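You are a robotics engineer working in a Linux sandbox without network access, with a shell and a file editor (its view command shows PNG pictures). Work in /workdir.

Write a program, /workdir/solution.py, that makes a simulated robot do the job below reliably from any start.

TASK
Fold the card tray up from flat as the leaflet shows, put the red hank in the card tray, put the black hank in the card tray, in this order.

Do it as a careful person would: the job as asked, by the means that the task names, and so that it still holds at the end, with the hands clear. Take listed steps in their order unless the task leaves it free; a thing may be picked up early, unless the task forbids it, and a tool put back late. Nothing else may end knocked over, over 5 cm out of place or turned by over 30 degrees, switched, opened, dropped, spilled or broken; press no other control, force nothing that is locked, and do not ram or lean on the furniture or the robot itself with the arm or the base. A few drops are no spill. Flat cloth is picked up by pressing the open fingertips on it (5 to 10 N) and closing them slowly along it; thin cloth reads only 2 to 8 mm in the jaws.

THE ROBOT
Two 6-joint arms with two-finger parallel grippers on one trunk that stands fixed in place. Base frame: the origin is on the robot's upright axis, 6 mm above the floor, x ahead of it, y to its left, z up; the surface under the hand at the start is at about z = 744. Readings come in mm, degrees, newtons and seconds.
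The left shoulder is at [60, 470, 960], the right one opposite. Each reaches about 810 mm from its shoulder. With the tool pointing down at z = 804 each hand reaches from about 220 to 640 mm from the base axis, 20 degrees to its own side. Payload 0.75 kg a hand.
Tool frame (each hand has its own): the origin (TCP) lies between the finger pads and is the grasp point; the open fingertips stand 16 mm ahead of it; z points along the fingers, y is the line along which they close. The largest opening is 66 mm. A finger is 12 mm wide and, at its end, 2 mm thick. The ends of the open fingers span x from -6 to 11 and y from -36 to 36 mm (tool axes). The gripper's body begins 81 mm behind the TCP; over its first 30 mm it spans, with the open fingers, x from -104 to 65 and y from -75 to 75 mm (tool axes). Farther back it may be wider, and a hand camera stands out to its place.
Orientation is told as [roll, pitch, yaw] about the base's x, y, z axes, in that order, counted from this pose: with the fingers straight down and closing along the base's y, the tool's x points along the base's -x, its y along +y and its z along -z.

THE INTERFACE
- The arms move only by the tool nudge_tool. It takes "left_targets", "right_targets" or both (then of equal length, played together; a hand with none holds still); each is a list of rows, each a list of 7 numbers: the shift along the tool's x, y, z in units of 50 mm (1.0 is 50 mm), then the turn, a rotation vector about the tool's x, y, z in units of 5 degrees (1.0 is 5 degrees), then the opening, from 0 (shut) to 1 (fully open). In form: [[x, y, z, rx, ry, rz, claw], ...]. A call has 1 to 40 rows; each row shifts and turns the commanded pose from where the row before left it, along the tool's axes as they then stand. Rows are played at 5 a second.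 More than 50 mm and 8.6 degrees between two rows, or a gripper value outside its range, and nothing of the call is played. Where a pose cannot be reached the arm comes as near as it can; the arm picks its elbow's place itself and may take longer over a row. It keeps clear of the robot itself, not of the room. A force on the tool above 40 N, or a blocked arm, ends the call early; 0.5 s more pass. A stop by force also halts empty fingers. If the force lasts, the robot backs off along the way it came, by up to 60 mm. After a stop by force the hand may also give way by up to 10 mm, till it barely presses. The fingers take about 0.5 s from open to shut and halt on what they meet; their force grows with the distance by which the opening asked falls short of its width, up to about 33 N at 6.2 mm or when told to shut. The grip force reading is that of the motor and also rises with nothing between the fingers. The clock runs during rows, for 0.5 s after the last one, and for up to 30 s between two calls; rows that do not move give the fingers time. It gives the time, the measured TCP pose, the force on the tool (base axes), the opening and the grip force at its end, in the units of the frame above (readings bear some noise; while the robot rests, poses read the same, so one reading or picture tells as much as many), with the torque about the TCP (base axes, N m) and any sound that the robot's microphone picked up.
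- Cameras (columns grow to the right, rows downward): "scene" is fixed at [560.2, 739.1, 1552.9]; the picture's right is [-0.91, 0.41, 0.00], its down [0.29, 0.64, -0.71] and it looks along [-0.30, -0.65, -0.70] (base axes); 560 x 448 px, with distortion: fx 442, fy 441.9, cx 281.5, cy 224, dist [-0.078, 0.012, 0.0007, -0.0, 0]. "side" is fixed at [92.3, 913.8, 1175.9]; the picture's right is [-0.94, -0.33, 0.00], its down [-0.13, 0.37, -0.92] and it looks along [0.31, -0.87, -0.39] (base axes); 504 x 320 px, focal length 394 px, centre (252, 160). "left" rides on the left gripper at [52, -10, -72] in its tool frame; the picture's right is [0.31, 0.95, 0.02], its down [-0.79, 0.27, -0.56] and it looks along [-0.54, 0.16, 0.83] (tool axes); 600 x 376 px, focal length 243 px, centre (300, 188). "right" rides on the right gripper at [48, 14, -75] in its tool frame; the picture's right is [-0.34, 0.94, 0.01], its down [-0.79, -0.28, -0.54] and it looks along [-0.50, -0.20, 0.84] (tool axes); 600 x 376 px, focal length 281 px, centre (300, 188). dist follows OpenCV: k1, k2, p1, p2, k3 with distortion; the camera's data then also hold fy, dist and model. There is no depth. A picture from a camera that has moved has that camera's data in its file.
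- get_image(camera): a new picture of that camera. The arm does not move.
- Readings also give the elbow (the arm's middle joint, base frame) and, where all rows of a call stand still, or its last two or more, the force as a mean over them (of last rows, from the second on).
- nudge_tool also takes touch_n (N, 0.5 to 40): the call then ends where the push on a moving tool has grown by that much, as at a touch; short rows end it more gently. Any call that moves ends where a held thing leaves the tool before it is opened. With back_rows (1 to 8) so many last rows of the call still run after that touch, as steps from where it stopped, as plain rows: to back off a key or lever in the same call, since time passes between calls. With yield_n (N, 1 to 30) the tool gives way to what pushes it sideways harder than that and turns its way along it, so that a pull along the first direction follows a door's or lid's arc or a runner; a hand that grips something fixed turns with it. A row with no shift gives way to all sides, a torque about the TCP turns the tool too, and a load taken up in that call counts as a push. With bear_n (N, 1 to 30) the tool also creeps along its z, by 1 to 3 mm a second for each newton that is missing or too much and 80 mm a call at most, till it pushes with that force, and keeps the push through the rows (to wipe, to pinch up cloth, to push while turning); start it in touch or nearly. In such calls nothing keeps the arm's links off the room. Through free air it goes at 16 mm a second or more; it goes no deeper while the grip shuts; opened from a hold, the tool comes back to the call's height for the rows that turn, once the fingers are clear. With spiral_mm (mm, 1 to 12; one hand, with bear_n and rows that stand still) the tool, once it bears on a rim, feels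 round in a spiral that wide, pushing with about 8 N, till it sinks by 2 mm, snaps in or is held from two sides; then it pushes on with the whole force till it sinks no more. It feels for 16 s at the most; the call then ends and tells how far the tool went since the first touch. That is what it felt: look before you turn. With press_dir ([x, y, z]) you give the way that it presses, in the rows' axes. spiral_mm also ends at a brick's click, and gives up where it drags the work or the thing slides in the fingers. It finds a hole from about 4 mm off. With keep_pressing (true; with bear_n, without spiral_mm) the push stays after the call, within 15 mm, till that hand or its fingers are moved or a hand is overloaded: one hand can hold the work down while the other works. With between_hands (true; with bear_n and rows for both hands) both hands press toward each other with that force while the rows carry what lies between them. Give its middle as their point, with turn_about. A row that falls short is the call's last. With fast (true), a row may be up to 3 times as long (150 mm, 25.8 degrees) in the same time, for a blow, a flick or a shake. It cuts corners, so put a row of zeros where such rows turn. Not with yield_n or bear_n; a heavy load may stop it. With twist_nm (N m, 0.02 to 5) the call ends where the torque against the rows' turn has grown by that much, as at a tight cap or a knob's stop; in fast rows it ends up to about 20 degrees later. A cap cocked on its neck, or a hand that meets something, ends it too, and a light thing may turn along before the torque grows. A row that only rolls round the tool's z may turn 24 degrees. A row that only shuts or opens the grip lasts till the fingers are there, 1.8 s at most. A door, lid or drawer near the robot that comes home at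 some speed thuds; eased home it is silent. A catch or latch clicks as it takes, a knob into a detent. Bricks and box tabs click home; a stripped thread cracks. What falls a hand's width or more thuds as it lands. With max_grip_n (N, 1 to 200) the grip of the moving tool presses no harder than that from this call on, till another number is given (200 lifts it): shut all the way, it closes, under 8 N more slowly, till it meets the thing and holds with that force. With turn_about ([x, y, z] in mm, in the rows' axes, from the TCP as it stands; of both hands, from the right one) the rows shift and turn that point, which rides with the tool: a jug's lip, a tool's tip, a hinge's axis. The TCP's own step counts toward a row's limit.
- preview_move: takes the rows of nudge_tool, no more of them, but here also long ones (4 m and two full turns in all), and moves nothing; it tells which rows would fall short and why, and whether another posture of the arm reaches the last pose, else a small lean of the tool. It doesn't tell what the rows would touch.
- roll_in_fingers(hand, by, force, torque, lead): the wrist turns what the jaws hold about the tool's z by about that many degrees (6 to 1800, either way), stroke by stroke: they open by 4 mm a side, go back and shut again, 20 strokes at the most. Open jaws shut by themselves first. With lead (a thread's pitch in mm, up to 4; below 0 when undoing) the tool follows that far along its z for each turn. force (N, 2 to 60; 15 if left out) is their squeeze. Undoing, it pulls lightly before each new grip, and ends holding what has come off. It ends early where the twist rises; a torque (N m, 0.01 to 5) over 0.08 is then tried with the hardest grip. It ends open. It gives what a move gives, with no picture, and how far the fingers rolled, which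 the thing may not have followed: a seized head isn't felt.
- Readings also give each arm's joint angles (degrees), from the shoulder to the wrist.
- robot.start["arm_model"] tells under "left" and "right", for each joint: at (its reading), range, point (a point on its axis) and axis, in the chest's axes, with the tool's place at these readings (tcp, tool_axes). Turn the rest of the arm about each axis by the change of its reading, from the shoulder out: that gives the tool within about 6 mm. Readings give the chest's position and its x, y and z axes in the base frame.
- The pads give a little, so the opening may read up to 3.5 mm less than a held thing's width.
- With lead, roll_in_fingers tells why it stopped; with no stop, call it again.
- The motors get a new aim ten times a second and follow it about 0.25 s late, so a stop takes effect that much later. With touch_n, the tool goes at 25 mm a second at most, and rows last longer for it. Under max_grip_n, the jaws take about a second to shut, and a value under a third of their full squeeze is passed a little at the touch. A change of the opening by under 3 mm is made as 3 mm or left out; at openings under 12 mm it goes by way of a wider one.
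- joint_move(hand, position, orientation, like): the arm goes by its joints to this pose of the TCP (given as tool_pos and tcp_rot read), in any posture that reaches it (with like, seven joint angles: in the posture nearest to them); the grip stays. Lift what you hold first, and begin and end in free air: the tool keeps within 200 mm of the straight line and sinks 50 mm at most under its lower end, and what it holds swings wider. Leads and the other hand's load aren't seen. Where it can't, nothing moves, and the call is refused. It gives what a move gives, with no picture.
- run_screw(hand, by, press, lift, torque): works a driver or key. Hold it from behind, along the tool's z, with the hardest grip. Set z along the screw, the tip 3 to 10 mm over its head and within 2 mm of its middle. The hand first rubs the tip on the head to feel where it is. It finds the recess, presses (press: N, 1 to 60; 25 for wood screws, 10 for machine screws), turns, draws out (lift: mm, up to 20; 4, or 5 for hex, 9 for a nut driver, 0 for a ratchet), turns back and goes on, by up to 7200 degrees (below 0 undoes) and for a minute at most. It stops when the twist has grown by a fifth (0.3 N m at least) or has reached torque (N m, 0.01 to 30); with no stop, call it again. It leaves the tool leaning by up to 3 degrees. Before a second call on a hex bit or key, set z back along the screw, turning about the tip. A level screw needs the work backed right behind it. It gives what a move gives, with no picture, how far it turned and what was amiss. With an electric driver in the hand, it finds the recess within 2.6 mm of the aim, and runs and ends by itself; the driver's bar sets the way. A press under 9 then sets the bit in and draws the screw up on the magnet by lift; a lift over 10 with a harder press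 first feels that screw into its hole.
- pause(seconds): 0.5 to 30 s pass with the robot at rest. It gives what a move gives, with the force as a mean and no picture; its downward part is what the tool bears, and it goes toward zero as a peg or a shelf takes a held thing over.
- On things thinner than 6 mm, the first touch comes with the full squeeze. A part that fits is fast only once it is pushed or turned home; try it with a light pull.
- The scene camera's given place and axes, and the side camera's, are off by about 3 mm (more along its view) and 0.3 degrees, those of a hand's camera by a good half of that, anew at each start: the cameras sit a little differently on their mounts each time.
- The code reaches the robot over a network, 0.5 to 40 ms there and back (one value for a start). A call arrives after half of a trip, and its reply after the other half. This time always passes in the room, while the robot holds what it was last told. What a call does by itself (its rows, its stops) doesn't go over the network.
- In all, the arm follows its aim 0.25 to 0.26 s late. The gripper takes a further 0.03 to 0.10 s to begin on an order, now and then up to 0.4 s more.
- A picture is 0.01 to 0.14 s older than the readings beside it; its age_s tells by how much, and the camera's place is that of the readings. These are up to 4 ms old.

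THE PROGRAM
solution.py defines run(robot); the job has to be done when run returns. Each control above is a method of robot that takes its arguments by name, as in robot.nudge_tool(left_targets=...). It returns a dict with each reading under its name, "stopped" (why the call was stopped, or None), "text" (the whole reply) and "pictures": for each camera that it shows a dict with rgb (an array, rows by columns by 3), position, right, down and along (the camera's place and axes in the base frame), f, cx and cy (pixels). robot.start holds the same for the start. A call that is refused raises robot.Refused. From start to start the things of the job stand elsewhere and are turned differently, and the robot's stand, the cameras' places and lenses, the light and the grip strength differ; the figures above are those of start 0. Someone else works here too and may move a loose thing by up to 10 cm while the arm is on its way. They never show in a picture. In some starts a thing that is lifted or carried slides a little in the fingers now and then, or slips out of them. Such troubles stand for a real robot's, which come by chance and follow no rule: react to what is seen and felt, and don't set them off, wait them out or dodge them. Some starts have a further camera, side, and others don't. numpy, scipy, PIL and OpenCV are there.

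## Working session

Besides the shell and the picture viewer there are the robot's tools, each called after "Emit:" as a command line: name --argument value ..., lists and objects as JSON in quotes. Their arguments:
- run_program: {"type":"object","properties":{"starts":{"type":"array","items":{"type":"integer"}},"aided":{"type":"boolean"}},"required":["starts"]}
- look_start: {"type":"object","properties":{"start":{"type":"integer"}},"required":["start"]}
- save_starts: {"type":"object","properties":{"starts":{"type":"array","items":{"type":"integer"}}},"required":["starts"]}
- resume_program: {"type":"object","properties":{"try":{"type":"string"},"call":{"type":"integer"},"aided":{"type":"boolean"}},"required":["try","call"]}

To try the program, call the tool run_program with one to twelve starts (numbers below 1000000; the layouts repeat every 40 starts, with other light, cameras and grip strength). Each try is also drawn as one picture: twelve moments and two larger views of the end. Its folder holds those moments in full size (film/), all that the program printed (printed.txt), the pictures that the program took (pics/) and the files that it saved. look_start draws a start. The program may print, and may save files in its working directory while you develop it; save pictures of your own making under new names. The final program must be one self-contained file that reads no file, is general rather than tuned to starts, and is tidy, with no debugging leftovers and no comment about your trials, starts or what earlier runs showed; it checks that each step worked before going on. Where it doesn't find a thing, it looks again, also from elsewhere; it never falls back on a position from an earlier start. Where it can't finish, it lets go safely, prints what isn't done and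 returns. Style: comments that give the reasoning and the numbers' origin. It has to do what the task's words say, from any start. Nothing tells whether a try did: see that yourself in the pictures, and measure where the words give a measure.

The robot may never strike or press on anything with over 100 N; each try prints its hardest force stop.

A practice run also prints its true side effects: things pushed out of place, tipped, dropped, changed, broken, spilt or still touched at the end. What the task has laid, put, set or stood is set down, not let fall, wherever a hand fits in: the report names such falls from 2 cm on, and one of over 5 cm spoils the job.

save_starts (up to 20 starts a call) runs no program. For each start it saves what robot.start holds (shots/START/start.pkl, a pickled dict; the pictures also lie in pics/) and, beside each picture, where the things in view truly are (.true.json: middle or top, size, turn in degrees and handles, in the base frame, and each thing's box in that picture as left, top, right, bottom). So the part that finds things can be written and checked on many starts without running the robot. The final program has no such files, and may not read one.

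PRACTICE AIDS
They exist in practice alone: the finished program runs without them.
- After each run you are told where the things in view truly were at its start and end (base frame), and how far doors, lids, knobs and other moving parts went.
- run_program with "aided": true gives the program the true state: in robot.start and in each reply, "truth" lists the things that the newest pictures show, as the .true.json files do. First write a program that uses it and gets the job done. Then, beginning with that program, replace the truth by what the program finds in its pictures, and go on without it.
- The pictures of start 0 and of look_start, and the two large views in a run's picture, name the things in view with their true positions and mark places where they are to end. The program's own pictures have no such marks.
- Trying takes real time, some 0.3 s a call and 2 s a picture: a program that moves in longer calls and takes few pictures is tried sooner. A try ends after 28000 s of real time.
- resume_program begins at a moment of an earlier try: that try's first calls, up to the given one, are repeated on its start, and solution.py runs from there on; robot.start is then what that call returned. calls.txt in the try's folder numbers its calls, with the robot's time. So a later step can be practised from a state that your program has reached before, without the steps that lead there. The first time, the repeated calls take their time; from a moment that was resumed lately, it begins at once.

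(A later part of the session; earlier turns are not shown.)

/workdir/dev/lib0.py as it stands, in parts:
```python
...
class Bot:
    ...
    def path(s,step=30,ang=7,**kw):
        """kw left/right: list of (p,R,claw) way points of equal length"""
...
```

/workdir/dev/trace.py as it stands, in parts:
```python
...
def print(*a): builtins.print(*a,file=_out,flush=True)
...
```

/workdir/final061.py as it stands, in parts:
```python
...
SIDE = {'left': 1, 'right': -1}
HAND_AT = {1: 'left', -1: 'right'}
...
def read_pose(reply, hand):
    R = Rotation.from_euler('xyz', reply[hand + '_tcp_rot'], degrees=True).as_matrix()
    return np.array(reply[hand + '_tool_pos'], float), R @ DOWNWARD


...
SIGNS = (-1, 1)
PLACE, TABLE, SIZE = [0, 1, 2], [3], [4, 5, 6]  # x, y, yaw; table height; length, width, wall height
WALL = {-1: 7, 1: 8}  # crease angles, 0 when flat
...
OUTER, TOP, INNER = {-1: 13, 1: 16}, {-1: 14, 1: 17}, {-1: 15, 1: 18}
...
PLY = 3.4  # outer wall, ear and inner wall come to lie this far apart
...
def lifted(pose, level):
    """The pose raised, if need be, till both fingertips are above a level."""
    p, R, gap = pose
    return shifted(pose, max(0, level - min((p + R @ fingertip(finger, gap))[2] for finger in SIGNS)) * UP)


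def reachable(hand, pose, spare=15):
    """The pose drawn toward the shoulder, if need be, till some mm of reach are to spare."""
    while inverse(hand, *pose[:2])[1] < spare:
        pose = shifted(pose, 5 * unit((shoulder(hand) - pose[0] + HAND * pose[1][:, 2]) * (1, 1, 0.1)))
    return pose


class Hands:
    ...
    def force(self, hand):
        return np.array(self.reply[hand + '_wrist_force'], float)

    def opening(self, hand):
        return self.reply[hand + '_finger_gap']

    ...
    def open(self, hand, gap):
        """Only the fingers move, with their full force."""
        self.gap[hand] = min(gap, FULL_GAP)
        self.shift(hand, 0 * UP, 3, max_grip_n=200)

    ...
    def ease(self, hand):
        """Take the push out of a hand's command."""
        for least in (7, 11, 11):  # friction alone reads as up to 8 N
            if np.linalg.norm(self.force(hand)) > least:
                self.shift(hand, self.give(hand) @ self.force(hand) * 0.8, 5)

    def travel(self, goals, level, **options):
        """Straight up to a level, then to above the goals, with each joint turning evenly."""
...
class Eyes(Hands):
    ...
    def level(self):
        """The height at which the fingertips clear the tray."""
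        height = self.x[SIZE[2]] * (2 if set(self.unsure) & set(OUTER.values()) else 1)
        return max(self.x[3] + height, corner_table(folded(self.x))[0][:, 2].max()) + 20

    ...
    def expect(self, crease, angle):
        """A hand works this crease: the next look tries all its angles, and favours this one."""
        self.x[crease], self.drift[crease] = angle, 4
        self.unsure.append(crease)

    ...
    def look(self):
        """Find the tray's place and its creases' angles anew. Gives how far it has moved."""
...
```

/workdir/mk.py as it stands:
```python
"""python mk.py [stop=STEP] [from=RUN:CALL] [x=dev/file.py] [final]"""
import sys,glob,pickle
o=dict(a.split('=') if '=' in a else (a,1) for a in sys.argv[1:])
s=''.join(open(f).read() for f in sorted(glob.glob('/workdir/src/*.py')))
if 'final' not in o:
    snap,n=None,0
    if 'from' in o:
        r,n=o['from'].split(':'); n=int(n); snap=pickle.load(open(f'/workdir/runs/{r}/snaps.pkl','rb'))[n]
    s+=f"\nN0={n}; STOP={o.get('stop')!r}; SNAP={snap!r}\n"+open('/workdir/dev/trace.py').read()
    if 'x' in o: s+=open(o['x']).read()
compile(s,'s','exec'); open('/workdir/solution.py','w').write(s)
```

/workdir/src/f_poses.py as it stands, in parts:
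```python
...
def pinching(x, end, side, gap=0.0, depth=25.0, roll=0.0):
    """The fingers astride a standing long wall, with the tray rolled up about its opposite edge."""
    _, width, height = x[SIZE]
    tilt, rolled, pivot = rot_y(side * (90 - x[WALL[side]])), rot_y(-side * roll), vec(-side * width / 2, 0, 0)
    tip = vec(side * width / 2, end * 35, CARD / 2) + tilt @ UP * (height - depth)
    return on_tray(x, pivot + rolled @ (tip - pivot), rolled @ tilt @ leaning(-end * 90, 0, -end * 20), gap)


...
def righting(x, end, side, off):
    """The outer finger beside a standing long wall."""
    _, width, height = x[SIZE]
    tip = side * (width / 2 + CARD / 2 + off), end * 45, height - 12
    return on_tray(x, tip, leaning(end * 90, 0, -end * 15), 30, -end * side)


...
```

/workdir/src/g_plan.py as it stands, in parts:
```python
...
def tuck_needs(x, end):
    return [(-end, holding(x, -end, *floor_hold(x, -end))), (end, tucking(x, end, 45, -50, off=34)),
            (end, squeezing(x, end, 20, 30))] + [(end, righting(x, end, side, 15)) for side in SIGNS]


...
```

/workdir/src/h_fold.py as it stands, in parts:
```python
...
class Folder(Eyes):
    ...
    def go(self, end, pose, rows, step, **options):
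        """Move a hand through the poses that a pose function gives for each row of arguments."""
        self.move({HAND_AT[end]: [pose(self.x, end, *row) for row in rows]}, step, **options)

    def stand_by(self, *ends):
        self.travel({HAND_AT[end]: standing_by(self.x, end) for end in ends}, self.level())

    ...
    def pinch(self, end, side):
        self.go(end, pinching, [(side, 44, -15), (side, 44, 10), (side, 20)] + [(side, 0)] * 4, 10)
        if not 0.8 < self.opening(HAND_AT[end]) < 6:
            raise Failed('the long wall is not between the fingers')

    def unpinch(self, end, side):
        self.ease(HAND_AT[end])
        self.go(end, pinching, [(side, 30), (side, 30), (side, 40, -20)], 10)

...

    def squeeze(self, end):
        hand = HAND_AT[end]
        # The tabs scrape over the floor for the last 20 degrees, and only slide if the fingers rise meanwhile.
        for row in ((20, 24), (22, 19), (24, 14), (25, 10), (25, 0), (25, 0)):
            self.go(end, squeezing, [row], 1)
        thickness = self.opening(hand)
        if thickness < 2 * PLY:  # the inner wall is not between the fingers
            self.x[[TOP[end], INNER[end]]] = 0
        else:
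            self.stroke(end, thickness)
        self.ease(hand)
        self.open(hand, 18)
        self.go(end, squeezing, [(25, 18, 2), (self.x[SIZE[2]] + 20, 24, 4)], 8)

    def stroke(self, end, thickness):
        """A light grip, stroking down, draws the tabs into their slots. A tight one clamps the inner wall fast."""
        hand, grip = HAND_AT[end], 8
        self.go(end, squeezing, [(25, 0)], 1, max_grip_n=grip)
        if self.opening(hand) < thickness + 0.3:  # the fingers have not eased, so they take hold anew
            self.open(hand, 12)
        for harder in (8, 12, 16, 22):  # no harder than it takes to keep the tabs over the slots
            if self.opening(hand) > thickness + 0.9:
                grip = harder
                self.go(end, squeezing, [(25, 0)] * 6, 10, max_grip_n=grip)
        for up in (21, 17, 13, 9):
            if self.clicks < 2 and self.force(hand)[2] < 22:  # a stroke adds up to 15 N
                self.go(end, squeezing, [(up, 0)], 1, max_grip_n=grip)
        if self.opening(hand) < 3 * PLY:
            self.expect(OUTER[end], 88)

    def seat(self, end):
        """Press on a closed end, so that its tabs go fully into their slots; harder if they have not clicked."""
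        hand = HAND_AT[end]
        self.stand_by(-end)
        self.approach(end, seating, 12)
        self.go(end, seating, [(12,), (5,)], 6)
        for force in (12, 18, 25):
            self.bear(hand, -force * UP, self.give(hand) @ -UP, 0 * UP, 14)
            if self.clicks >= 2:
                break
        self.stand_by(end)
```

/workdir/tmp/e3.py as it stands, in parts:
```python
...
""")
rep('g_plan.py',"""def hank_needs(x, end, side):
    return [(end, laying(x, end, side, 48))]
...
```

```bash
cd /workdir && grep -A200 -e '-----' runs/066*/out.txt | grep -v -E "right\[|holdi" | sed -E 's/^(look [0-9]+ \[[^]]*\] \[[^]]*\]).*TRUE/\1/' | cut -c1-130
```

```text
-----
== close_end[1] call 395 t=762 real=74
== draw[-1 -1 445 -8 4] call 395 t=762 real=76
 396 l shift [-33 31 1] f[-3 2 3] g0.0 
look 402 [0.98] [437 -24 0] F81 B83 lf81 lb82 rf81 rb81 Lo52 Lt35 Li72 Ro43 Rt1 Ri1 |443,-26 y0
 403 r pinch[-1 0] e[0 -1 -2] [-80 -36 37] f[0 0 1] g1.7 B82
 404 r pinch[-1 0] e[-0 -1 1] [-80 -36 40] f[-4 -3 1] g1.7 |451,-11 y3 t1
 405 r pinch[-1 40 -20] e[-1 1 0] [-86 -34 84] f[0 -0 -2] g40.9 |451,-10 y3
look 410 [0.97] [445 -9 4] F81 B82 lf81 lb82 rf81 rb81 Lo52 Lt35 Li72 Ro43 Rt1 Ri1 |451,-10 y3
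room tuck_needs (1,) [4]
look 415 [0.97] [445 -9 4] F81 B82 lf81 lb82 rf81 rb81 Lo52 Lt35 Li72 Ro43 Rt1 Ri1 |451,-10 y3
 417 r bear [-35 -32 2] f[-1 -2 21] g0.0 Lo40 Li79 |450,-11 y3
 418 r bear [-35 -32 2] f[-4 -4 25] g0.0 Li80
look 423 [0.95] [445 -6 3] F81 B82 lf81 lb82 rf81 rb81 Lo40 Lt35 Li80 Ro43 Rt1 Ri1 |450,-11 y3
look 433 [0.78] [446 -10 1] F81 B83 lf81 lb82 rf81 rb81 Lo40 Lt35 Li80 Ro43 Rt1 Ri1 |451,-11 y3
look 443 [0.94] [446 -8 3] F81 B83 lf81 lb82 rf81 rb81 Lo40 Lt35 Li80 Ro43 Rt1 Ri1 |451,-11 y3
 444 l tucki[43 -55 37 0 38] e[-0 -2 -2] [10 242 51] f[0 0 1] g59.9 
 445 l tucki[86 1 37 0] e[1 2 2] [12 132 94] f[-2 2 0] g59.6 F79 B80 rf88 rb88 Ro85 Rt3 Ri3
 446 l tucki[90 20 42 0] e[1 3 -1] [12 114 95] f[-3 5 -0] g59.6 rf91 rb91 Ro90 Rt8 Ri6
 447 l tucki[90 45 42 0] e[4 1 1] [15 94 87] f[-3 6 2] g59.6 rf105 rb107 Ro93 Rt21 Ri13
 448 l tucki[89 65 41 0] e[4 -1 4] [14 85 78] f[-1 3 4] g59.9 rf104 rb106 Rt36
 449 l tucki[85 80 38 1] e[-3 -2 -1] [7 80 62] f[2 -1 5] g51.5 rf98 rb97 Ro91 Rt57
 450 l tucki[85 95 34 1] e[-3 -5 3] [7 79 61] f[-4 4 6] g44.2 rf99 rb100 Ro92 Rt58 Ri22
 451 l tucki[85 110 28 1] e[-3 -6 4] [8 81 59] f[-3 1 8] g35.0 F80 rf98 rb97 Lo39 Ro91 Rt56 Ri35
 452 l tucki[86 122 20 1] e[-2 -2 0] [8 89 54] f[2 -3 8] g26.6 rf89 rb89 Ro87 Rt52 Ri65
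   >> 453 ['stopped in row 1 (left hand): the held thing left the tool; the commanded pose is now the measured one']
 454 l tucki[87 135 14 1] e[-2 -4 0] [8 89 54] f[-7 7 11] g19.3 F81 B81 rf92 rb92 Ro90 Rt45 Ri87
 455 l tucki[88 150 17 1] e[-1 -3 -2] [9 90 49] f[-3 2 5] g18.8 F82 B82 rf89 rb89 Ro89 Rt46 Ri99
 457 l tucki[89 150 51 1] e[3 0 -2] [13 83 21] f[-4 2 4] g35.6 rf90 rb90 Rt48 Ri102
 458 l squee[20 24] e[-6 0 -2] [4 88 18] f[3 -7 -2] g23.0 F83 B83 Ro90 Rt51 Ri112 |451,-10 y3
 459 l squee[22 19] e[-2 -1 -2] [8 89 20] f[-6 3 1] g18.2 F84 B84 Rt50 Ri117 |451,-11 y3
 460 l squee[24 14] e[-1 -1 -4] [9 92 20] f[5 -8 -2] g13.4 Rt54 Ri121
 461 l squee[25 10] e[-1 -1 -2] [9 94 23] f[7 -9 -4] g11.5 Rt56 Ri122
 462 l squee[25 0] e[-2 -1 -2] [8 94 23] f[5 -12 -0] g8.1 Rt58
 463 l squee[25 0] e[-2 -1 -2] [8 94 23] f[6 -12 -1] g8.1 Ri121
 464 l squee[25 0] e[-3 0 0] [6 95 26] f[0 -6 -9] g8.7 Lo40 Li79 Rt59 Ri120 |450,-10 y4 t1
 465 l squee[21 0] e[-2 -0 5] [8 95 26] f[-6 1 -4] g8.7 Rt60 |451,-10 y3 t1
 466 l squee[17 0] e[1 -1 6] [11 94 23] f[-9 4 7] g8.7 Lo39 Lt36 Li80 Ri119 |452,-10 y3
 467 l squee[13 0] e[2 -1 8] [12 94 21] f[-8 1 8] g8.7 Rt61
 468 l squee[9 0] e[8 -0 -1] [18 94 8] f[-0 -3 9] g9.0 
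 469 l shift [18 94 8] f[-4 3 -1] g9.0 
 470 l shift [18 93 9] f[-3 2 1] g18.2 Rt56 Ri118
 471 l squee[83 24 4] e[4 2 2] [14 93 84] f[1 -2 -2] g24.4 F81 B83 rf81 rb82 Ro52 Rt35 Ri71
look 476 [0.97] [446 -3 3] F81 B83 lf81 lb82 rf81 rb82 Lo39 Lt36 Li80 Ro52 Rt35 Ri71 |452,-10 y3
== close_end[-1] call 476 t=877 real=252
== draw[-1 -1 446 -3 -1] call 476 t=877 real=253
 478 r shift [-35 -40 3] f[-3 -3 2] g0.0 Lo42 Li76
look 483 [0.98] [446 -9 3] F81 B83 lf81 lb82 rf81 rb82 Lo42 Lt35 Li72 Ro52 Rt35 Ri71 |452,-10 y3
 484 r pinch[-1 0] e[-1 0 -1] [-81 -35 38] f[-1 -1 4] g2.0 B82 rb81 |451,-11 y3
 485 r pinch[-1 0] e[2 -0 2] [-79 -35 41] f[-2 -3 1] g1.7 B81 Ro51 Rt34 |454,-6 y-2 t1
 486 r pinch[-1 40 -20] e[0 0 -2] [-86 -35 81] f[0 -0 -3] g40.9 |454,-5 y-2
look 491 [0.87] [449 -3 -2] F81 B81 lf81 lb82 rf81 rb81 Lo42 Lt35 Li72 Ro51 Rt34 Ri71 |454,-5 y-2
room tuck_needs (-1,) [5]
look 496 [0.89] [448 -3 -2] F81 B81 lf81 lb82 rf81 rb81 Lo42 Lt35 Li72 Ro51 Rt34 Ri71 |454,-5 y-2
 498 l bear [-34 35 1] f[-0 1 20] g0.0 Ro38 Ri80
 499 l bear [-34 35 1] f[-1 2 22] g0.0 
look 504 [0.95] [449 11 -2] F81 B81 lf81 lb82 rf81 rb81 Lo42 Lt35 Li72 Ro38 Rt35 Ri80 |454,-5 y-2
look 514 [0.89] [450 10 -1] F81 B83 lf81 lb82 rf81 rb81 Lo42 Lt35 Li72 Ro38 Rt35 Ri80 |454,-5 y-2
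look 524 [0.84] [449 6 -2] F81 B83 lf81 lb82 rf81 rb81 Lo42 Lt35 Li72 Ro38 Rt35 Ri80 |454,-5 y-2
 525 r tucki[46 41 42 1 38] e[0 2 1] [10 -160 61] f[-3 -1 1] g55.7 
 526 r tucki[86 93 42 1] e[3 -5 -3] [13 -85 55] f[-4 -5 -0] g52.9 F79 B81 lf90 lb89 Lo88 Lt34 |454,-6 y-2
 527 r tucki[85 95 34 1] e[3 -3 -3] [13 -88 54] f[5 2 -2] g44.2 lf93 lb92 Lo91 Li71 |455,-5 y-2
 528 r tucki[85 110 28 1] e[1 -3 4] [11 -90 59] f[-2 -6 -0] g35.6 Li72
 529 r tucki[86 122 20 1] e[2 -2 0] [12 -93 54] f[-1 -6 4] g27.7 lf94 lb95 Lt21 Li96
 530 r tucki[87 135 14 1] e[2 -3 -0] [12 -96 53] f[2 -7 4] g22.1 F80 lf92 lb93 Lt30 Li97
 531 r tucki[88 150 17 1] e[3 -3 2] [13 -96 52] f[-8 -13 7] g19.9 lb92 Lt34 Li102
 533 r tucki[89 150 51 1] e[10 -4 5] [20 -87 28] f[-4 -14 10] g36.7 F82 B82 Lt40 Li104 Rt36 |456,-4 y-1
 534 r squee[20 24] e[10 -5 6] [20 -93 26] f[7 -7 9] g24.9 F83 B83 lf91 lb91 Lo90 Lt46 Li111
   >> 535 ['stopped in row 11 (right hand): the held thing left the tool; the commanded pose is now the measured one']
 536 r squee[22 19] e[2 -5 -5] [12 -96 17] f[-8 -9 -3] g19.3 F84 B84 lf90 lb90 Lt51 Li116
 537 r squee[24 14] e[6 -4 -1] [16 -97 23] f[3 0 -1] g14.6 Li121 |457,-3 y0
 538 r squee[25 10] e[6 -4 -2] [16 -99 23] f[8 1 -4] g10.4 Lt56
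 539 r squee[25 0] e[4 -6 -2] [14 -101 23] f[10 1 -5] g8.4 Lt59 |456,-3 y-1
 540 r squee[25 0] e[3 -5 -1] [13 -101 24] f[-1 -9 -7] g8.4 Li120 |455,-4 y-1
 541 r squee[25 0] e[4 -4 3] [14 -99 28] f[4 -9 -6] g8.4 Ro40 Ri78 |456,-3 y-1 t2
 542 r shift [15 -97 28] f[7 -5 -6] g12.9 Lt54 Ro39 Ri79 |456,-2 y-1 t1
 543 r squee[25 0] e[4 -2 1] [14 -97 26] f[9 -5 -1] g12.9 Ro38 Ri80 |456,-2 y-1
 544 r squee[25 0] e[4 -3 1] [15 -98 26] f[6 -8 -3] g10.6 Lt56 Li121
 545 r squee[25 0] e[5 -4 1] [15 -99 26] f[7 -8 2] g8.7 Lt59 Li120
 546 r squee[21 0] e[3 -4 5] [13 -100 26] f[6 -13 6] g8.7 Lt60
 547 r squee[17 0] e[4 -4 8] [14 -99 25] f[-4 -24 22] g8.4 Li119
   >> 548 ['stopped in row 8 (right hand): the force on the tool passed its limit at 40 N (the readings are from after the stop); 
 548 r squee[13 0] e[3 -5 11] [13 -100 24] f[-4 -3 -1] g8.4 Ri79
Traceback (most recent call last):
  File "solution.py", line 1596, in run
    experiment(w) if 'experiment' in globals() else w.work()
    ~~~~~~~~~~^^^
  File "solution.py", line 1613, in experiment
    w.close_end(-1)
    ~~~~~~~~~~~^^^^
  File "solution.py", line 1586, in f
    getattr(Packer,name)(s,*a)
    ~~~~~~~~~~~~~~~~~~~~^^^^^^
  File "solution.py", line 1300, in close_end
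    self.squeeze(end)
    ~~~~~~~~~~~~^^^^^
  File "solution.py", line 1354, in squeeze
    self.stroke(end, thickness)
    ~~~~~~~~~~~^^^^^^^^^^^^^^^^
  File "solution.py", line 1371, in stroke
    self.go(end, squeezing, [(up, 0)], 1, max_grip_n=grip)
    ~~~~~~~^^^^^^^^^^^^^^^^^^^^^^^^^^^^^^^^^^^^^^^^^^^^^^^
  File "solution.py", line 1565, in go
    try: Packer.go(s,end,pose,rows,step,**k)
         ~~~~~~~~~^^^^^^^^^^^^^^^^^^^^^^^^^^
  File "solution.py", line 1092, in go
    self.move({HAND_AT[end]: [pose(self.x, end, *row) for row in rows]}, step, **options)
    ~~~~~~~~~^^^^^^^^^^^^^^^^^^^^^^^^^^^^^^^^^^^^^^^^^^^^^^^^^^^^^^^^^^^^^^^^^^^^^^^^^^^^
  File "solution.py", line 619, in move
    played, stopped = self.send(commands, **options)
                      ~~~~~~~~~^^^^^^^^^^^^^^^^^^^^^
  File "solution.py", line 588, in send
    raise Failed(stopped)
<run_path>.Failed: stopped in row 8 (right hand): the force on the tool passed its limit at 40 N (the readings are from after the 
```

```bash
cd /workdir && cp -r src bak061 && python - <<'E'
import sys; sys.path.insert(0,'/workdir'); from ed import *
s=open('src/h_fold.py').read()
a=s.index('    def squeeze(self, end):'); b=s.index('    def seat(self, end):')
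s=s[:a]+'''    def squeeze(self, end):
        """Press the inner wall home, and stroke it down so that its tabs enter their slots."""
        hand = HAND_AT[end]
        for helped in (False, True):
            # The tabs scrape over the floor for the last 20 degrees, and only slide if the fingers rise meanwhile.
            for row in ((20, 24), (22, 19), (24, 14), (25, 10), (25, 0), (25, 0))[helped:]:
                self.go(end, squeezing, [row], 1)
            caught = self.opening(hand) > 2 * PLY
            if caught:
                grip = self.grip_lightly(end)
                for side in SIGNS if helped and not self.locked else ():
                    self.tilt_upright(-end, side)
                self.stroke(end, grip)
            else:  # the inner wall has not come down
                self.x[[TOP[end], INNER[end]]] = 0
            self.ease(hand)
            self.open(hand, 18)
            if self.clicks or not caught:
                break
        self.go(end, squeezing, [(25, 18, 2), (self.x[SIZE[2]] + 20, 24, 4)], 8)

    def grip_lightly(self, end):
        """Ease a tight grip on a doubled wall, which clamps its plies fast. Gives the force that is left."""
        hand, grip = HAND_AT[end], 8
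        thickness = self.opening(hand)
        self.go(end, squeezing, [(25, 0)], 1, max_grip_n=grip)
        if self.opening(hand) < thickness + 0.3:  # the fingers have not eased, so they take hold anew
            self.open(hand, 12)
        for harder in (8, 12, 16, 22):  # no harder than it takes to keep the tabs over the slots
            if self.opening(hand) > thickness + 0.9:
                grip = harder
                self.go(end, squeezing, [(25, 0)] * 6, 10, max_grip_n=grip)
        return grip

    def tilt_upright(self, end, side):
        """Right a long wall while the other hand clamps its ear, which then stays down.

        The ear of a tall wall that leans out holds the top up, and friction keeps it from being pressed down.
        """
        hand = HAND_AT[end]
        self.travel({hand: pinching(self.x, end, side, 44)}, self.level())
        self.pinch(end, side)
        self.x[WALL[side]] = 97  # the pads give by some degrees
        self.go(end, pinching, [(side, 0, 31)] * 5, 2)
        self.x[WALL[side]] = 88
        self.unpinch(end, side)

    def stroke(self, end, grip):
        hand = HAND_AT[end]
        for up in (21, 17, 13, 9):
            if self.clicks < 2 and self.force(hand)[2] < 22:  # a stroke adds up to 15 N
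                self.go(end, squeezing, [(up, 0)], 1, max_grip_n=grip)
        if self.opening(hand) < 3 * PLY:
            self.expect(OUTER[end], 88)

'''+s[b:]
open('src/h_fold.py','w').write(s)
E
cat > dev/x203.py <<'E'

def experiment(w):
    w.command={h: read_pose(w.reply, h) for h in SIDE}; w.gap={h: float(w.reply[h+'_finger_gap']) for h in SIDE}; w.gap['left']=0.0
    w.x[PLACE]=438,-23,0.5
    end=-1
    for c in (OUTER[end], TOP[end], INNER[end]): w.expect(c,50)
    w.go(end, tucking, [(88, 145, 30, True), (89, 150, w.x[SIZE[2]] - 12, True)], 6)
    w.squeeze(end)
    w.stand_by(end)
    w.look()
    if w.x[OUTER[end]]>76:
        w.x[[TOP[end], INNER[end]]] = 89; w.seat(end)
E
python mk.py from=062_start203:372 x=dev/x203.py
cat > v.sh <<'E'
grep -v -E "right\[|holdi" /workdir/runs/$1*/out.txt | sed -E 's/^(look [0-9]+ \[[^]]*\] \[[^]]*\]).*TRUE/\1/' | cut -c1-130
E
```

```text
(no output)
```

Emit:
resume_program --try "061_start203" --call 470 --aided true

```text
start 203: the program ran to its end; ended at 787 s after 31 calls; force stops 0; side effects: lead tray left side is still touched; lead tray left inner is still touched; picture: runs/067_start203/film.png
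truly, at the start (base frame, mm): card tray middle [500.0, -19.0, 755.0], turned 92.0 degrees; red hank middle [430.0, 360.0, 766.0], turned -168.0 degrees; card tray inside top [495.0, -20.0, 757.0], turned 92.0 degrees; black hank middle [469.0, -422.0, 766.0], turned -66.0 degrees; card tray right back ear middle [389.0, 107.0, 755.0], turned to 0.0 degrees (shut 90.0, open 0.0); card tray right inner wall middle [494.0, 179.0, 755.0], turned to 0.0 degrees (shut 90.0, open 0.0); card tray right wall top middle [495.0, 145.0, 755.0], turned to 0.0 degrees (shut 90.0, open 0.0); card tray right outer wall middle [496.0, 111.0, 755.0], turned to 0.0 degrees (shut 90.0, open 0.0); card tray back wall middle [391.0, -23.0, 755.0], turned to 0.0 degrees (shut 90.0, open 0.0); card tray right front ear middle [603.0, 114.0, 755.0], turned to 0.0 degrees (shut 90.0, open 0.0); card tray left back ear middle [396.0, -153.0, 755.0], turned to 0.0 degrees (shut 90.0, open 0.0); card tray front wall middle [608.0, -16.0, 755.0], turned to 0.0 degrees (shut 90.0, open 0.0); card tray left outer wall middle [503.0, -149.0, 755.0], turned to 0.0 degrees (shut 90.0, open 0.0); card tray left wall top middle [504.0, -184.0, 755.0], turned to 0.0 degrees (shut 90.0, open 0.0); card tray left inner wall middle [505.0, -218.0, 755.0], turned to 0.0 degrees (shut 90.0, open 0.0)
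truly, at the end (base frame, mm): card tray middle [453.0, -35.0, 755.0], turned 91.0 degrees; red hank middle [430.0, 360.0, 766.0], turned -168.0 degrees; card tray inside top [448.0, -35.0, 757.0], turned 91.0 degrees; black hank middle [469.0, -422.0, 766.0], turned -66.0 degrees; card tray left inner wall middle [455.0, -127.0, 790.0], turned to 119.4 degrees (shut 90.0, open 0.0); card tray left outer wall middle [455.0, -133.0, 786.0], turned to 90.4 degrees (shut 90.0, open 0.0); card tray left wall top middle [455.0, -130.0, 819.0], turned to 60.2 degrees (shut 90.0, open 0.0); card tray left front ear middle [501.0, -129.0, 788.0], turned to 90.0 degrees (shut 90.0, open 0.0); card tray back wall middle [373.0, -37.0, 786.0], turned to 85.6 degrees (shut 90.0, open 0.0); card tray right back ear middle [405.0, 64.0, 788.0], turned to 82.4 degrees (shut 90.0, open 0.0); card tray front wall middle [533.0, -33.0, 786.0], turned to 84.0 degrees (shut 90.0, open 0.0); card tray right outer wall middle [450.0, 86.0, 777.0], turned to 43.3 degrees (shut 90.0, open 0.0); card tray right wall top middle [450.0, 112.0, 800.0], turned to 1.1 degrees (shut 90.0, open 0.0); card tray right inner wall middle [449.0, 135.0, 825.0], turned to 1.2 degrees (shut 90.0, open 0.0); card tray right front ear middle [497.0, 67.0, 788.0], turned to 81.0 degrees (shut 90.0, open 0.0); leaflet middle [802.0, 50.0, 886.0], turned -93.0 degrees
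truly, parts that move: card tray right back ear turns from 90 (shut) to 0 (open) degrees: 0 at the start, 0 to 82.4 on the way, 82.4 at the end; card tray right inner wall turns from 90 (shut) to 0 (open) degrees: 0 at the start, 0 to 1.2 on the way, 1.2 at the end; card tray right wall top turns from 90 (shut) to 0 (open) degrees: 0 at the start, 0 to 1.1 on the way, 1.1 at the end; card tray right outer wall turns from 90 (shut) to 0 (open) degrees: 0 at the start, 0 to 43.4 on the way, 43.3 at the end; card tray back wall turns from 90 (shut) to 0 (open) degrees: 0 at the start, 0 to 85.6 on the way, 85.6 at the end; card tray right front ear turns from 90 (shut) to 0 (open) degrees: 0 at the start, 0 to 81.2 on the way, 81 at the end; card tray left back ear turns from 90 (shut) to 0 (open) degrees: 0 at the start, 0 to 0 on the way, 0 at the end; card tray front wall turns from 90 (shut) to 0 (open) degrees: 0 at the start, 0 to 84 on the way, 84 at the end
```

```bash
cd /workdir && bash v.sh 067 | tail -n +11
```

```text
 383 r squee[25 0] e[-0 1 -1] [10 -94 24] f[0 2 0] g8.4 Lt59 Li120
 384 r squee[21 0] e[-0 1 3] [10 -94 24] f[-2 1 5] g8.4 Lt60
 385 r squee[17 0] e[0 1 7] [10 -94 24] f[-6 -2 14] g8.4 Li119
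 386 r squee[13 0] e[1 0 6] [12 -94 19] f[-7 -4 20] g8.7 Lt61
 387 r squee[9 0] e[3 1 3] [14 -94 12] f[-5 -3 21] g8.7 Li118
 388 r shift [13 -94 11] f[-2 -0 0] g8.4 Lt62
 389 r shift [13 -94 11] f[-1 -0 1] g18.8 Lt58 Li117
 390 r squee[22 19] e[-3 1 -4] [7 -90 18] f[1 2 -3] g18.8 Lt53 Li115
 391 r squee[24 14] e[-2 1 -1] [8 -92 23] f[-1 1 -5] g12.6 Li121 |444,-25 y0
 392 r squee[25 10] e[-2 2 -2] [8 -93 23] f[7 9 0] g10.1 Lt56
 393 r squee[25 0] e[-4 0 -1] [6 -94 24] f[-0 4 -5] g8.4 Lt59 Li120 |443,-26 y0
 394 r squee[25 0] e[-0 2 4] [10 -93 29] f[-4 0 -9] g8.4 |445,-25 y1 t2
 395 r squee[25 0] e[1 3 4] [11 -92 29] f[0 5 -8] g8.4 |446,-25 y1 t1
 396 r shift [12 -94 27] f[-1 3 -2] g11.8 Lt58 |445,-25 y1
 397 r squee[25 0] e[2 1 2] [12 -93 27] f[4 7 1] g8.1 Lt59
 398 l shift [-30 32 2] f[-3 4 1] g0.0 Lt60 |448,-28 y1
 400 l pinch[-1 0] e[3 1 3] [-76 36 42] f[-0 0 2] g1.7 |448,-29 y1
 401 l pinch[-1 0 31] e[-2 -5 9] [-73 30 42] f[-6 8 10] g3.9 B85 rb82 Li119 |452,-35 y2
 402 l shift [-73 30 42] f[1 0 8] g3.9 B86
 403 l pinch[-1 40 -20] e[-4 3 -4] [-82 38 80] f[0 -0 -2] g39.8 |453,-35 y1
Traceback (most recent call last):
  File "solution.py", line 1621, in run
    experiment(w) if 'experiment' in globals() else w.work()
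    ~~~~~~~~~~^^^
  File "solution.py", line 1633, in experiment
    w.squeeze(end)
    ~~~~~~~~~^^^^^
  File "solution.py", line 1356, in squeeze
    self.tilt_upright(-end, side)
    ~~~~~~~~~~~~~~~~~^^^^^^^^^^^^
  File "solution.py", line 1385, in tilt_upright
    self.travel({hand: pinching(self.x, end, side, 44)}, self.level())
    ~~~~~~~~~~~^^^^^^^^^^^^^^^^^^^^^^^^^^^^^^^^^^^^^^^^^^^^^^^^^^^^^^^
  File "solution.py", line 671, in travel
    q0, q1 = joints_for(hand, start), joints_for(hand, lifted(goal, level))
                                      ~~~~~~~~~~^^^^^^^^^^^^^^^^^^^^^^^^^^^
  File "solution.py", line 507, in joints_for
    raise Failed(f'a place is out of the {hand} arm\'s reach')
<run_path>.Failed: a place is out of the left arm's reach
```

```bash
cd /workdir && python - <<'E'
import sys; sys.path.insert(0,'/workdir'); from ed import *
rep('h_fold.py','''        hand = HAND_AT[end]
        self.travel({hand: pinching(self.x, end, side, 44)}, self.level())
        self.pinch(end, side)
        self.x[WALL[side]] = 97  # the pads give by some degrees
        self.go(end, pinching, [(side, 0, 31)] * 5, 2)
''','''        self.x[WALL[side]] = 88
        self.travel({HAND_AT[end]: pinching(self.x, end, side, 44)}, self.level())
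        self.pinch(end, side)
        self.x[WALL[side]] = 97  # fingers and wrist give by up to 10 degrees
        self.go(end, pinching, [(side, 0, 28)] * 5, 2)
''')
rep('g_plan.py','''[(end, righting(x, end, side, 15)) for side in SIGNS]''','''[
        (each, righting(x, each, side, 15)) for each in SIGNS for side in SIGNS]''')
E
python mk.py from=062_start203:372 x=dev/x203.py
```

```text
(no output)
```

Emit:
resume_program --try "061_start203" --call 470 --aided true

```text
start 203: the program ran to its end; ended at 783 s after 28 calls; force stops 0; side effects: lead tray left side is still touched; lead tray left inner is still touched; picture: runs/068_start203/film.png
truly, at the start (base frame, mm): card tray middle [500.0, -19.0, 755.0], turned 92.0 degrees; red hank middle [430.0, 360.0, 766.0], turned -168.0 degrees; card tray inside top [495.0, -20.0, 757.0], turned 92.0 degrees; black hank middle [469.0, -422.0, 766.0], turned -66.0 degrees; card tray right back ear middle [389.0, 107.0, 755.0], turned to 0.0 degrees (shut 90.0, open 0.0); card tray right inner wall middle [494.0, 179.0, 755.0], turned to 0.0 degrees (shut 90.0, open 0.0); card tray right wall top middle [495.0, 145.0, 755.0], turned to 0.0 degrees (shut 90.0, open 0.0); card tray right outer wall middle [496.0, 111.0, 755.0], turned to 0.0 degrees (shut 90.0, open 0.0); card tray back wall middle [391.0, -23.0, 755.0], turned to 0.0 degrees (shut 90.0, open 0.0); card tray right front ear middle [603.0, 114.0, 755.0], turned to 0.0 degrees (shut 90.0, open 0.0); card tray left back ear middle [396.0, -153.0, 755.0], turned to 0.0 degrees (shut 90.0, open 0.0); card tray front wall middle [608.0, -16.0, 755.0], turned to 0.0 degrees (shut 90.0, open 0.0); card tray left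 outer wall middle [503.0, -149.0, 755.0], turned to 0.0 degrees (shut 90.0, open 0.0); card tray left wall top middle [504.0, -184.0, 755.0], turned to 0.0 degrees (shut 90.0, open 0.0); card tray left inner wall middle [505.0, -218.0, 755.0], turned to 0.0 degrees (shut 90.0, open 0.0)
truly, at the end (base frame, mm): card tray middle [456.0, -34.0, 761.0], turned 91.0 degrees; red hank middle [430.0, 360.0, 766.0], turned -168.0 degrees; card tray inside top [452.0, -34.0, 763.0], turned 91.0 degrees; black hank middle [469.0, -422.0, 766.0], turned -66.0 degrees; card tray left inner wall middle [459.0, -126.0, 797.0], turned to 119.0 degrees (shut 90.0, open 0.0); card tray left outer wall middle [459.0, -132.0, 794.0], turned to 90.4 degrees (shut 90.0, open 0.0); card tray left wall top middle [460.0, -128.0, 826.0], turned to 60.6 degrees (shut 90.0, open 0.0); card tray left front ear middle [505.0, -128.0, 795.0], turned to 90.0 degrees (shut 90.0, open 0.0); card tray back wall middle [377.0, -35.0, 794.0], turned to 85.3 degrees (shut 90.0, open 0.0); card tray right back ear middle [410.0, 66.0, 794.0], turned to 82.2 degrees (shut 90.0, open 0.0); card tray front wall middle [538.0, -32.0, 791.0], turned to 84.0 degrees (shut 90.0, open 0.0); card tray right outer wall middle [454.0, 88.0, 782.0], turned to 43.3 degrees (shut 90.0, open 0.0); card tray right wall top middle [454.0, 113.0, 805.0], turned to 1.1 degrees (shut 90.0, open 0.0); card tray right inner wall middle [454.0, 137.0, 829.0], turned to 1.2 degrees (shut 90.0, open 0.0); card tray right front ear middle [501.0, 68.0, 793.0], turned to 81.0 degrees (shut 90.0, open 0.0); leaflet middle [802.0, 50.0, 886.0], turned -93.0 degrees
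truly, parts that move: card tray right back ear turns from 90 (shut) to 0 (open) degrees: 0 at the start, 0 to 82.2 on the way, 82.2 at the end; card tray right inner wall turns from 90 (shut) to 0 (open) degrees: 0 at the start, 0 to 1.2 on the way, 1.2 at the end; card tray right wall top turns from 90 (shut) to 0 (open) degrees: 0 at the start, 0 to 1.1 on the way, 1.1 at the end; card tray right outer wall turns from 90 (shut) to 0 (open) degrees: 0 at the start, 0 to 43.4 on the way, 43.3 at the end; card tray back wall turns from 90 (shut) to 0 (open) degrees: 0 at the start, 0 to 85.3 on the way, 85.3 at the end; card tray right front ear turns from 90 (shut) to 0 (open) degrees: 0 at the start, 0 to 81.2 on the way, 81 at the end; card tray left back ear turns from 90 (shut) to 0 (open) degrees: 0 at the start, 0 to 0 on the way, 0 at the end; card tray front wall turns from 90 (shut) to 0 (open) degrees: 0 at the start, 0 to 84 on the way, 84 at the end
```

```bash
cd /workdir && bash v.sh 068 | tail -n +20
```

```text
 392 r squee[25 10] e[-3 2 -3] [7 -93 23] f[4 6 0] g10.9 Lt56
 393 r squee[25 0] e[-3 1 -2] [6 -94 23] f[2 4 -5] g8.1 Lt58
 394 r squee[25 0] e[-3 1 1] [7 -94 26] f[-4 0 -10] g8.1 |444,-26 y0 t1
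 395 r squee[25 0] e[2 3 5] [12 -91 30] f[-0 4 -7] g8.4 |447,-24 y2 t2
 396 l shift [-30 32 4] f[-2 0 4] g0.0 Lt59 |449,-26 y2 t2
 398 l pinch[-1 0] e[4 -1 3] [-72 34 42] f[1 0 2] g2.5 Lt60 Li119 |454,-32 y2 t2
 399 l pinch[-1 0 28] e[2 -3 8] [-69 32 44] f[-2 3 5] g3.6 B85 rb82 |456,-35 y2 t2
 400 l pinch[-1 40 -20] e[-4 2 -9] [-83 37 75] f[-0 0 -3] g39.5 Lt61 |456,-34 y1 t1
Traceback (most recent call last):
  File "solution.py", line 1622, in run
    experiment(w) if 'experiment' in globals() else w.work()
    ~~~~~~~~~~^^^
  File "solution.py", line 1634, in experiment
    w.squeeze(end)
    ~~~~~~~~~^^^^^
  File "solution.py", line 1357, in squeeze
    self.tilt_upright(-end, side)
    ~~~~~~~~~~~~~~~~~^^^^^^^^^^^^
  File "solution.py", line 1386, in tilt_upright
    self.travel({HAND_AT[end]: pinching(self.x, end, side, 44)}, self.level())
    ~~~~~~~~~~~^^^^^^^^^^^^^^^^^^^^^^^^^^^^^^^^^^^^^^^^^^^^^^^^^^^^^^^^^^^^^^^
  File "solution.py", line 671, in travel
    q0, q1 = joints_for(hand, start), joints_for(hand, lifted(goal, level))
                                      ~~~~~~~~~~^^^^^^^^^^^^^^^^^^^^^^^^^^^
  File "solution.py", line 507, in joints_for
    raise Failed(f'a place is out of the {hand} arm\'s reach')
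<run_path>.Failed: a place is out of the left arm's reach
```

```bash
cd /workdir && python - <<'E'
import sys; sys.path.insert(0,'/workdir'); from ed import *
rep('h_fold.py','''        self.x[WALL[side]] = 88
        self.travel({HAND_AT[end]: pinching(self.x, end, side, 44)}, self.level())
''','''        hand, self.x[WALL[side]] = HAND_AT[end], 88
        self.travel({hand: reachable(hand, lifted(pinching(self.x, end, side, 44), self.level()))}, self.level())
''')
rep('h_fold.py','''                    self.tilt_upright(-end, side)
''','''                    self.ease(hand)
                    self.tilt_upright(-end, side)
''')
E
python mk.py from=062_start203:372 x=dev/x203.py
```

```text
(no output)
```

Emit:
resume_program --try "061_start203" --call 470 --aided true

```text
start 203: the program ran to its end; ended at 795 s after 31 calls; force stops 0; side effects: lead tray front is still touched; lead tray left side is still touched; lead tray left inner is still touched; picture: runs/069_start203/film.png
truly, at the start (base frame, mm): card tray middle [500.0, -19.0, 755.0], turned 92.0 degrees; red hank middle [430.0, 360.0, 766.0], turned -168.0 degrees; card tray inside top [495.0, -20.0, 757.0], turned 92.0 degrees; black hank middle [469.0, -422.0, 766.0], turned -66.0 degrees; card tray right back ear middle [389.0, 107.0, 755.0], turned to 0.0 degrees (shut 90.0, open 0.0); card tray right inner wall middle [494.0, 179.0, 755.0], turned to 0.0 degrees (shut 90.0, open 0.0); card tray right wall top middle [495.0, 145.0, 755.0], turned to 0.0 degrees (shut 90.0, open 0.0); card tray right outer wall middle [496.0, 111.0, 755.0], turned to 0.0 degrees (shut 90.0, open 0.0); card tray back wall middle [391.0, -23.0, 755.0], turned to 0.0 degrees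 (shut 90.0, open 0.0); card tray right front ear middle [603.0, 114.0, 755.0], turned to 0.0 degrees (shut 90.0, open 0.0); card tray left back ear middle [396.0, -153.0, 755.0], turned to 0.0 degrees (shut 90.0, open 0.0); card tray front wall middle [608.0, -16.0, 755.0], turned to 0.0 degrees (shut 90.0, open 0.0); card tray left outer wall middle [503.0, -149.0, 755.0], turned to 0.0 degrees (shut 90.0, open 0.0); card tray left wall top middle [504.0, -184.0, 755.0], turned to 0.0 degrees (shut 90.0, open 0.0); card tray left inner wall middle [505.0, -218.0, 755.0], turned to 0.0 degrees (shut 90.0, open 0.0)
truly, at the end (base frame, mm): card tray middle [453.0, -34.0, 756.0], turned 93.0 degrees; red hank middle [430.0, 360.0, 766.0], turned -168.0 degrees; card tray inside top [448.0, -35.0, 757.0], turned 93.0 degrees; black hank middle [469.0, -422.0, 766.0], turned -66.0 degrees; card tray left inner wall middle [458.0, -127.0, 791.0], turned to 119.0 degrees (shut 90.0, open 0.0); card tray left outer wall middle [458.0, -133.0, 787.0], turned to 90.4 degrees (shut 90.0, open 0.0); card tray left wall top middle [458.0, -129.0, 820.0], turned to 60.6 degrees (shut 90.0, open 0.0); card tray left back ear middle [413.0, -132.0, 788.0], turned to 90.0 degrees (shut 90.0, open 0.0); card tray front wall middle [533.0, -30.0, 786.0], turned to 84.1 degrees (shut 90.0, open 0.0); card tray right front ear middle [494.0, 69.0, 788.0], turned to 81.0 degrees (shut 90.0, open 0.0); card tray right outer wall middle [446.0, 87.0, 777.0], turned to 42.5 degrees (shut 90.0, open 0.0); card tray back wall middle [373.0, -39.0, 787.0], turned to 85.7 degrees (shut 90.0, open 0.0); card tray right wall top middle [445.0, 113.0, 800.0], turned to 1.0 degrees (shut 90.0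, open 0.0); card tray right back ear middle [403.0, 63.0, 788.0], turned to 82.4 degrees (shut 90.0, open 0.0); card tray right inner wall middle [444.0, 137.0, 824.0], turned to 1.1 degrees (shut 90.0, open 0.0); leaflet middle [802.0, 50.0, 886.0], turned -93.0 degrees
truly, parts that move: card tray right back ear turns from 90 (shut) to 0 (open) degrees: 0 at the start, 0 to 82.5 on the way, 82.4 at the end; card tray right inner wall turns from 90 (shut) to 0 (open) degrees: 0 at the start, 0 to 1.2 on the way, 1.1 at the end; card tray right wall top turns from 90 (shut) to 0 (open) degrees: 0 at the start, 0 to 1.1 on the way, 1 at the end; card tray right outer wall turns from 90 (shut) to 0 (open) degrees: 0 at the start, 0 to 43.4 on the way, 42.5 at the end; card tray back wall turns from 90 (shut) to 0 (open) degrees: 0 at the start, 0 to 85.7 on the way, 85.7 at the end; card tray right front ear turns from 90 (shut) to 0 (open) degrees: 0 at the start, 0 to 81.2 on the way, 81 at the end; card tray left back ear turns from 90 (shut) to 0 (open) degrees: 0 at the start, 0 to 90 on the way, 90 at the end; card tray front wall turns from 90 (shut) to 0 (open) degrees: 0 at the start, 0 to 84.1 on the way, 84.1 at the end
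```

```bash
cd /workdir && bash v.sh 069 | tail -n +22
```

```text
 394 r squee[25 0] e[-3 1 0] [7 -93 25] f[-6 1 2] g8.1 Lt59
 395 r squee[25 0] e[-3 1 0] [7 -93 25] f[-5 -0 -2] g8.7 Lt60 Li120
 396 l shift [-30 32 1] f[-3 3 1] g0.0 |455,-35 y1
 398 l pinch[-1 0] e[3 0 4] [-74 35 43] f[1 1 3] g2.2 Li119 |452,-34 y2
 399 l pinch[-1 0 28] e[-0 -4 7] [-71 30 43] f[-4 5 5] g3.9 B85 rb82 Lt61 |455,-37 y3
 400 l shift [-71 31 43] f[2 -1 4] g3.9 B86
 401 l pinch[-1 40 -20] e[-5 2 -5] [-83 37 79] f[1 -1 -3] g40.9 |456,-35 y1
 403 l pinch[1 0] e[13 4 25] [90 38 64] f[6 -1 9] g0.0 Ro42 |453,-34 y3
Traceback (most recent call last):
  File "solution.py", line 1623, in run
    experiment(w) if 'experiment' in globals() else w.work()
    ~~~~~~~~~~^^^
  File "solution.py", line 1635, in experiment
    w.squeeze(end)
    ~~~~~~~~~^^^^^
  File "solution.py", line 1358, in squeeze
    self.tilt_upright(-end, side)
    ~~~~~~~~~~~~~~~~~^^^^^^^^^^^^
  File "solution.py", line 1388, in tilt_upright
    self.pinch(end, side)
    ~~~~~~~~~~^^^^^^^^^^^
  File "solution.py", line 1129, in pinch
    raise Failed('the long wall is not between the fingers')
<run_path>.Failed: the long wall is not between the fingers
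```

```bash
cd /workdir && cat > dev/sweeps.py <<'E'
import glob,re,sys
for f in sorted(glob.glob('runs/'+sys.argv[1]+'_*/out.txt')):
    t=open(f).read(); st={}; o=[]
    m=re.search(r'\n    \[([^\]]*)\]',t); size=[round(float(v)) for v in m.group(1).split(',')[4:7]] if m else ''
    first=True
    for l in t.split('\n'):
        s=l.split('TRUE')[-1] if 'TRUE' in l or l.startswith(' ') else ''
        for k,v in re.findall(r'\b(F|B|lf|lb|rf|rb|[LR][oti])(-?\d+)\b',s): st[k]=int(v)
        m=re.search(r'sweep\[(-?\d) -?\d+ 142\] e(\[[^\]]*\]).* f(\[[^\]]*\])',l)
        if m: o.append(f"{max(st.get('F',0),st.get('B',0))} f{m.group(3)}")
        if 'tucki[86 1 ' in l and first: o.append(f"| up {st['F']} {st['B']}")
        if 'tucki[88 150 17' in l and first: first=False; k='R' if st['Rt']>st['Lt'] else 'L'; o.append(f"top {st[k+'t']} inner {st[k+'i']} walls {st['F']} {st['B']}")
    print(f.split('/')[1].replace('start',''),size,' '.join(o))
E
python dev/sweeps.py '0[56][2679]'
```

```text
052_1  
056_1 [213, 137, 53] 140 f[-8 -2 9] 141 f[5 0 12] | up 82 82 top 95 inner 44 walls 86 86
056_13 [221, 143, 62] 140 f[5 4 7] 140 f[-6 1 8] | up 82 80 top 88 inner 46 walls 86 86
056_17 [237, 153, 59] 144 f[2 -3 14] 145 f[-9 -7 11] | up 84 85 top 100 inner 28 walls 86 86
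056_24 [212, 149, 56] 144 f[0 -4 13] 143 f[-9 -5 9] | up 83 83 top 98 inner 41 walls 86 86
056_29 [201, 135, 53] 141 f[4 -4 12] 143 f[-5 1 14] | up 84 83 top 1 inner 1 walls 83 82
056_33 [223, 141, 63] 143 f[-5 -0 10] 141 f[2 3 12] | up 83 82 top 98 inner 34 walls 86 86
056_37 [197, 149, 54] 141 f[-6 -0 9] 142 f[1 -1 13] | up 81 84 top 99 inner 29 walls 86 86
056_5 [224, 139, 60] 143 f[-10 3 9] 143 f[7 -3 11] | up 83 83 top 100 inner 30 walls 86 86
057_124 [208, 154, 64] 142 f[4 2 10] 142 f[-9 3 6] | up 82 82 top 98 inner 33 walls 86 86
057_126 [229, 136, 57] 138 f[-8 -0 7] 141 f[4 -0 12] | up 80 81 top 82 inner 73 walls 84 84
057_128 [223, 140, 56] 141 f[-7 2 11] 141 f[2 -4 11] | up 82 82 top 94 inner 43 walls 86 86
057_132 [233, 131, 53] 141 f[-16 1 8] 142 f[6 2 8] | up 82 83 top 93 inner 50 walls 86 86
057_138 [206, 152, 54] 140 f[1 -1 12] 143 f[-9 -4 11] | up 83 82 top 98 inner 33 walls 86 86
057_142 [217, 144, 63] 142 f[5 -1 11] 143 f[-6 2 9] | up 82 83 top 94 inner 52 walls 86 86
057_143 [235, 145, 53] 143 f[0 -1 15] 138 f[-5 -4 10] | up 80 85 top 98 inner 39 walls 86 86
057_147 [205, 136, 54] 139 f[-9 0 9] 139 f[3 -1 10] | up 82 81 top 98 inner 30 walls 86 86
057_148 [230, 142, 61] 140 f[3 -4 11] 143 f[-6 -0 10] | up 83 82 top 98 inner 51 walls 86 86
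057_151 [236, 138, 59] 141 f[-10 3 7] 142 f[6 5 9] | up 82 82 top 98 inner 38 walls 86 86
057_158 [207, 147, 54] 143 f[-9 5 12] 143 f[9 -8 8] | up 83 84 top 100 inner 24 walls 86 86
057_159 [217, 136, 57] 141 f[-10 1 9] 142 f[3 -0 10] | up 82 81 top 98 inner 49 walls 86 86
059_124 [210, 154, 64] 142 f[4 -0 10] 143 f[-12 4 8] | up 83 82 top 99 inner 36 walls 86 86
059_169 [238, 152, 55] 140 f[-7 -1 10] 140 f[4 -0 11] | up 86 82 top 100 inner 15 walls 86 86
059_170 [217, 145, 56] 140 f[-7 -0 8] 142 f[4 -3 11] | up 82 82 top 99 inner 37 walls 86 86
059_171 [207, 148, 60] 143 f[-3 -1 12] 142 f[7 5 9] | up 84 83 top 100 inner 27 walls 86 86
059_174 [228, 149, 63] 142 f[-7 -1 8] 142 f[4 1 10] | up 82 83 top 101 inner 42 walls 86 86
059_175 [239, 154, 61] 143 f[-9 -3 10] 142 f[6 -4 7] | up 83 83 top 100 inner 29 walls 87 87
059_179 [200, 152, 56] 141 f[5 -0 11] 144 f[-9 -4 11] | up 85 82 top 98 inner 35 walls 86 86
059_185 [204, 145, 58] 142 f[-8 -1 8] 142 f[4 -4 9] | up 83 82 top 100 inner 21 walls 86 86
059_186 [214, 145, 56] 142 f[-6 -0 9] 140 f[7 -3 5] | up 82 81 top 99 inner 30 walls 86 86
059_195 [217, 152, 59] 142 f[-6 -2 9] 137 f[3 1 8] | up 82 80 top 80 inner 67 walls 85 84
062_203 [196, 151, 63] 140 f[-8 -6 8] 139 f[3 -0 8] | up 81 81 top 93 inner 34 walls 86 86
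066_203  | up 79 80 top 46 inner 99 walls 82 82
067_203  
069_203  
```

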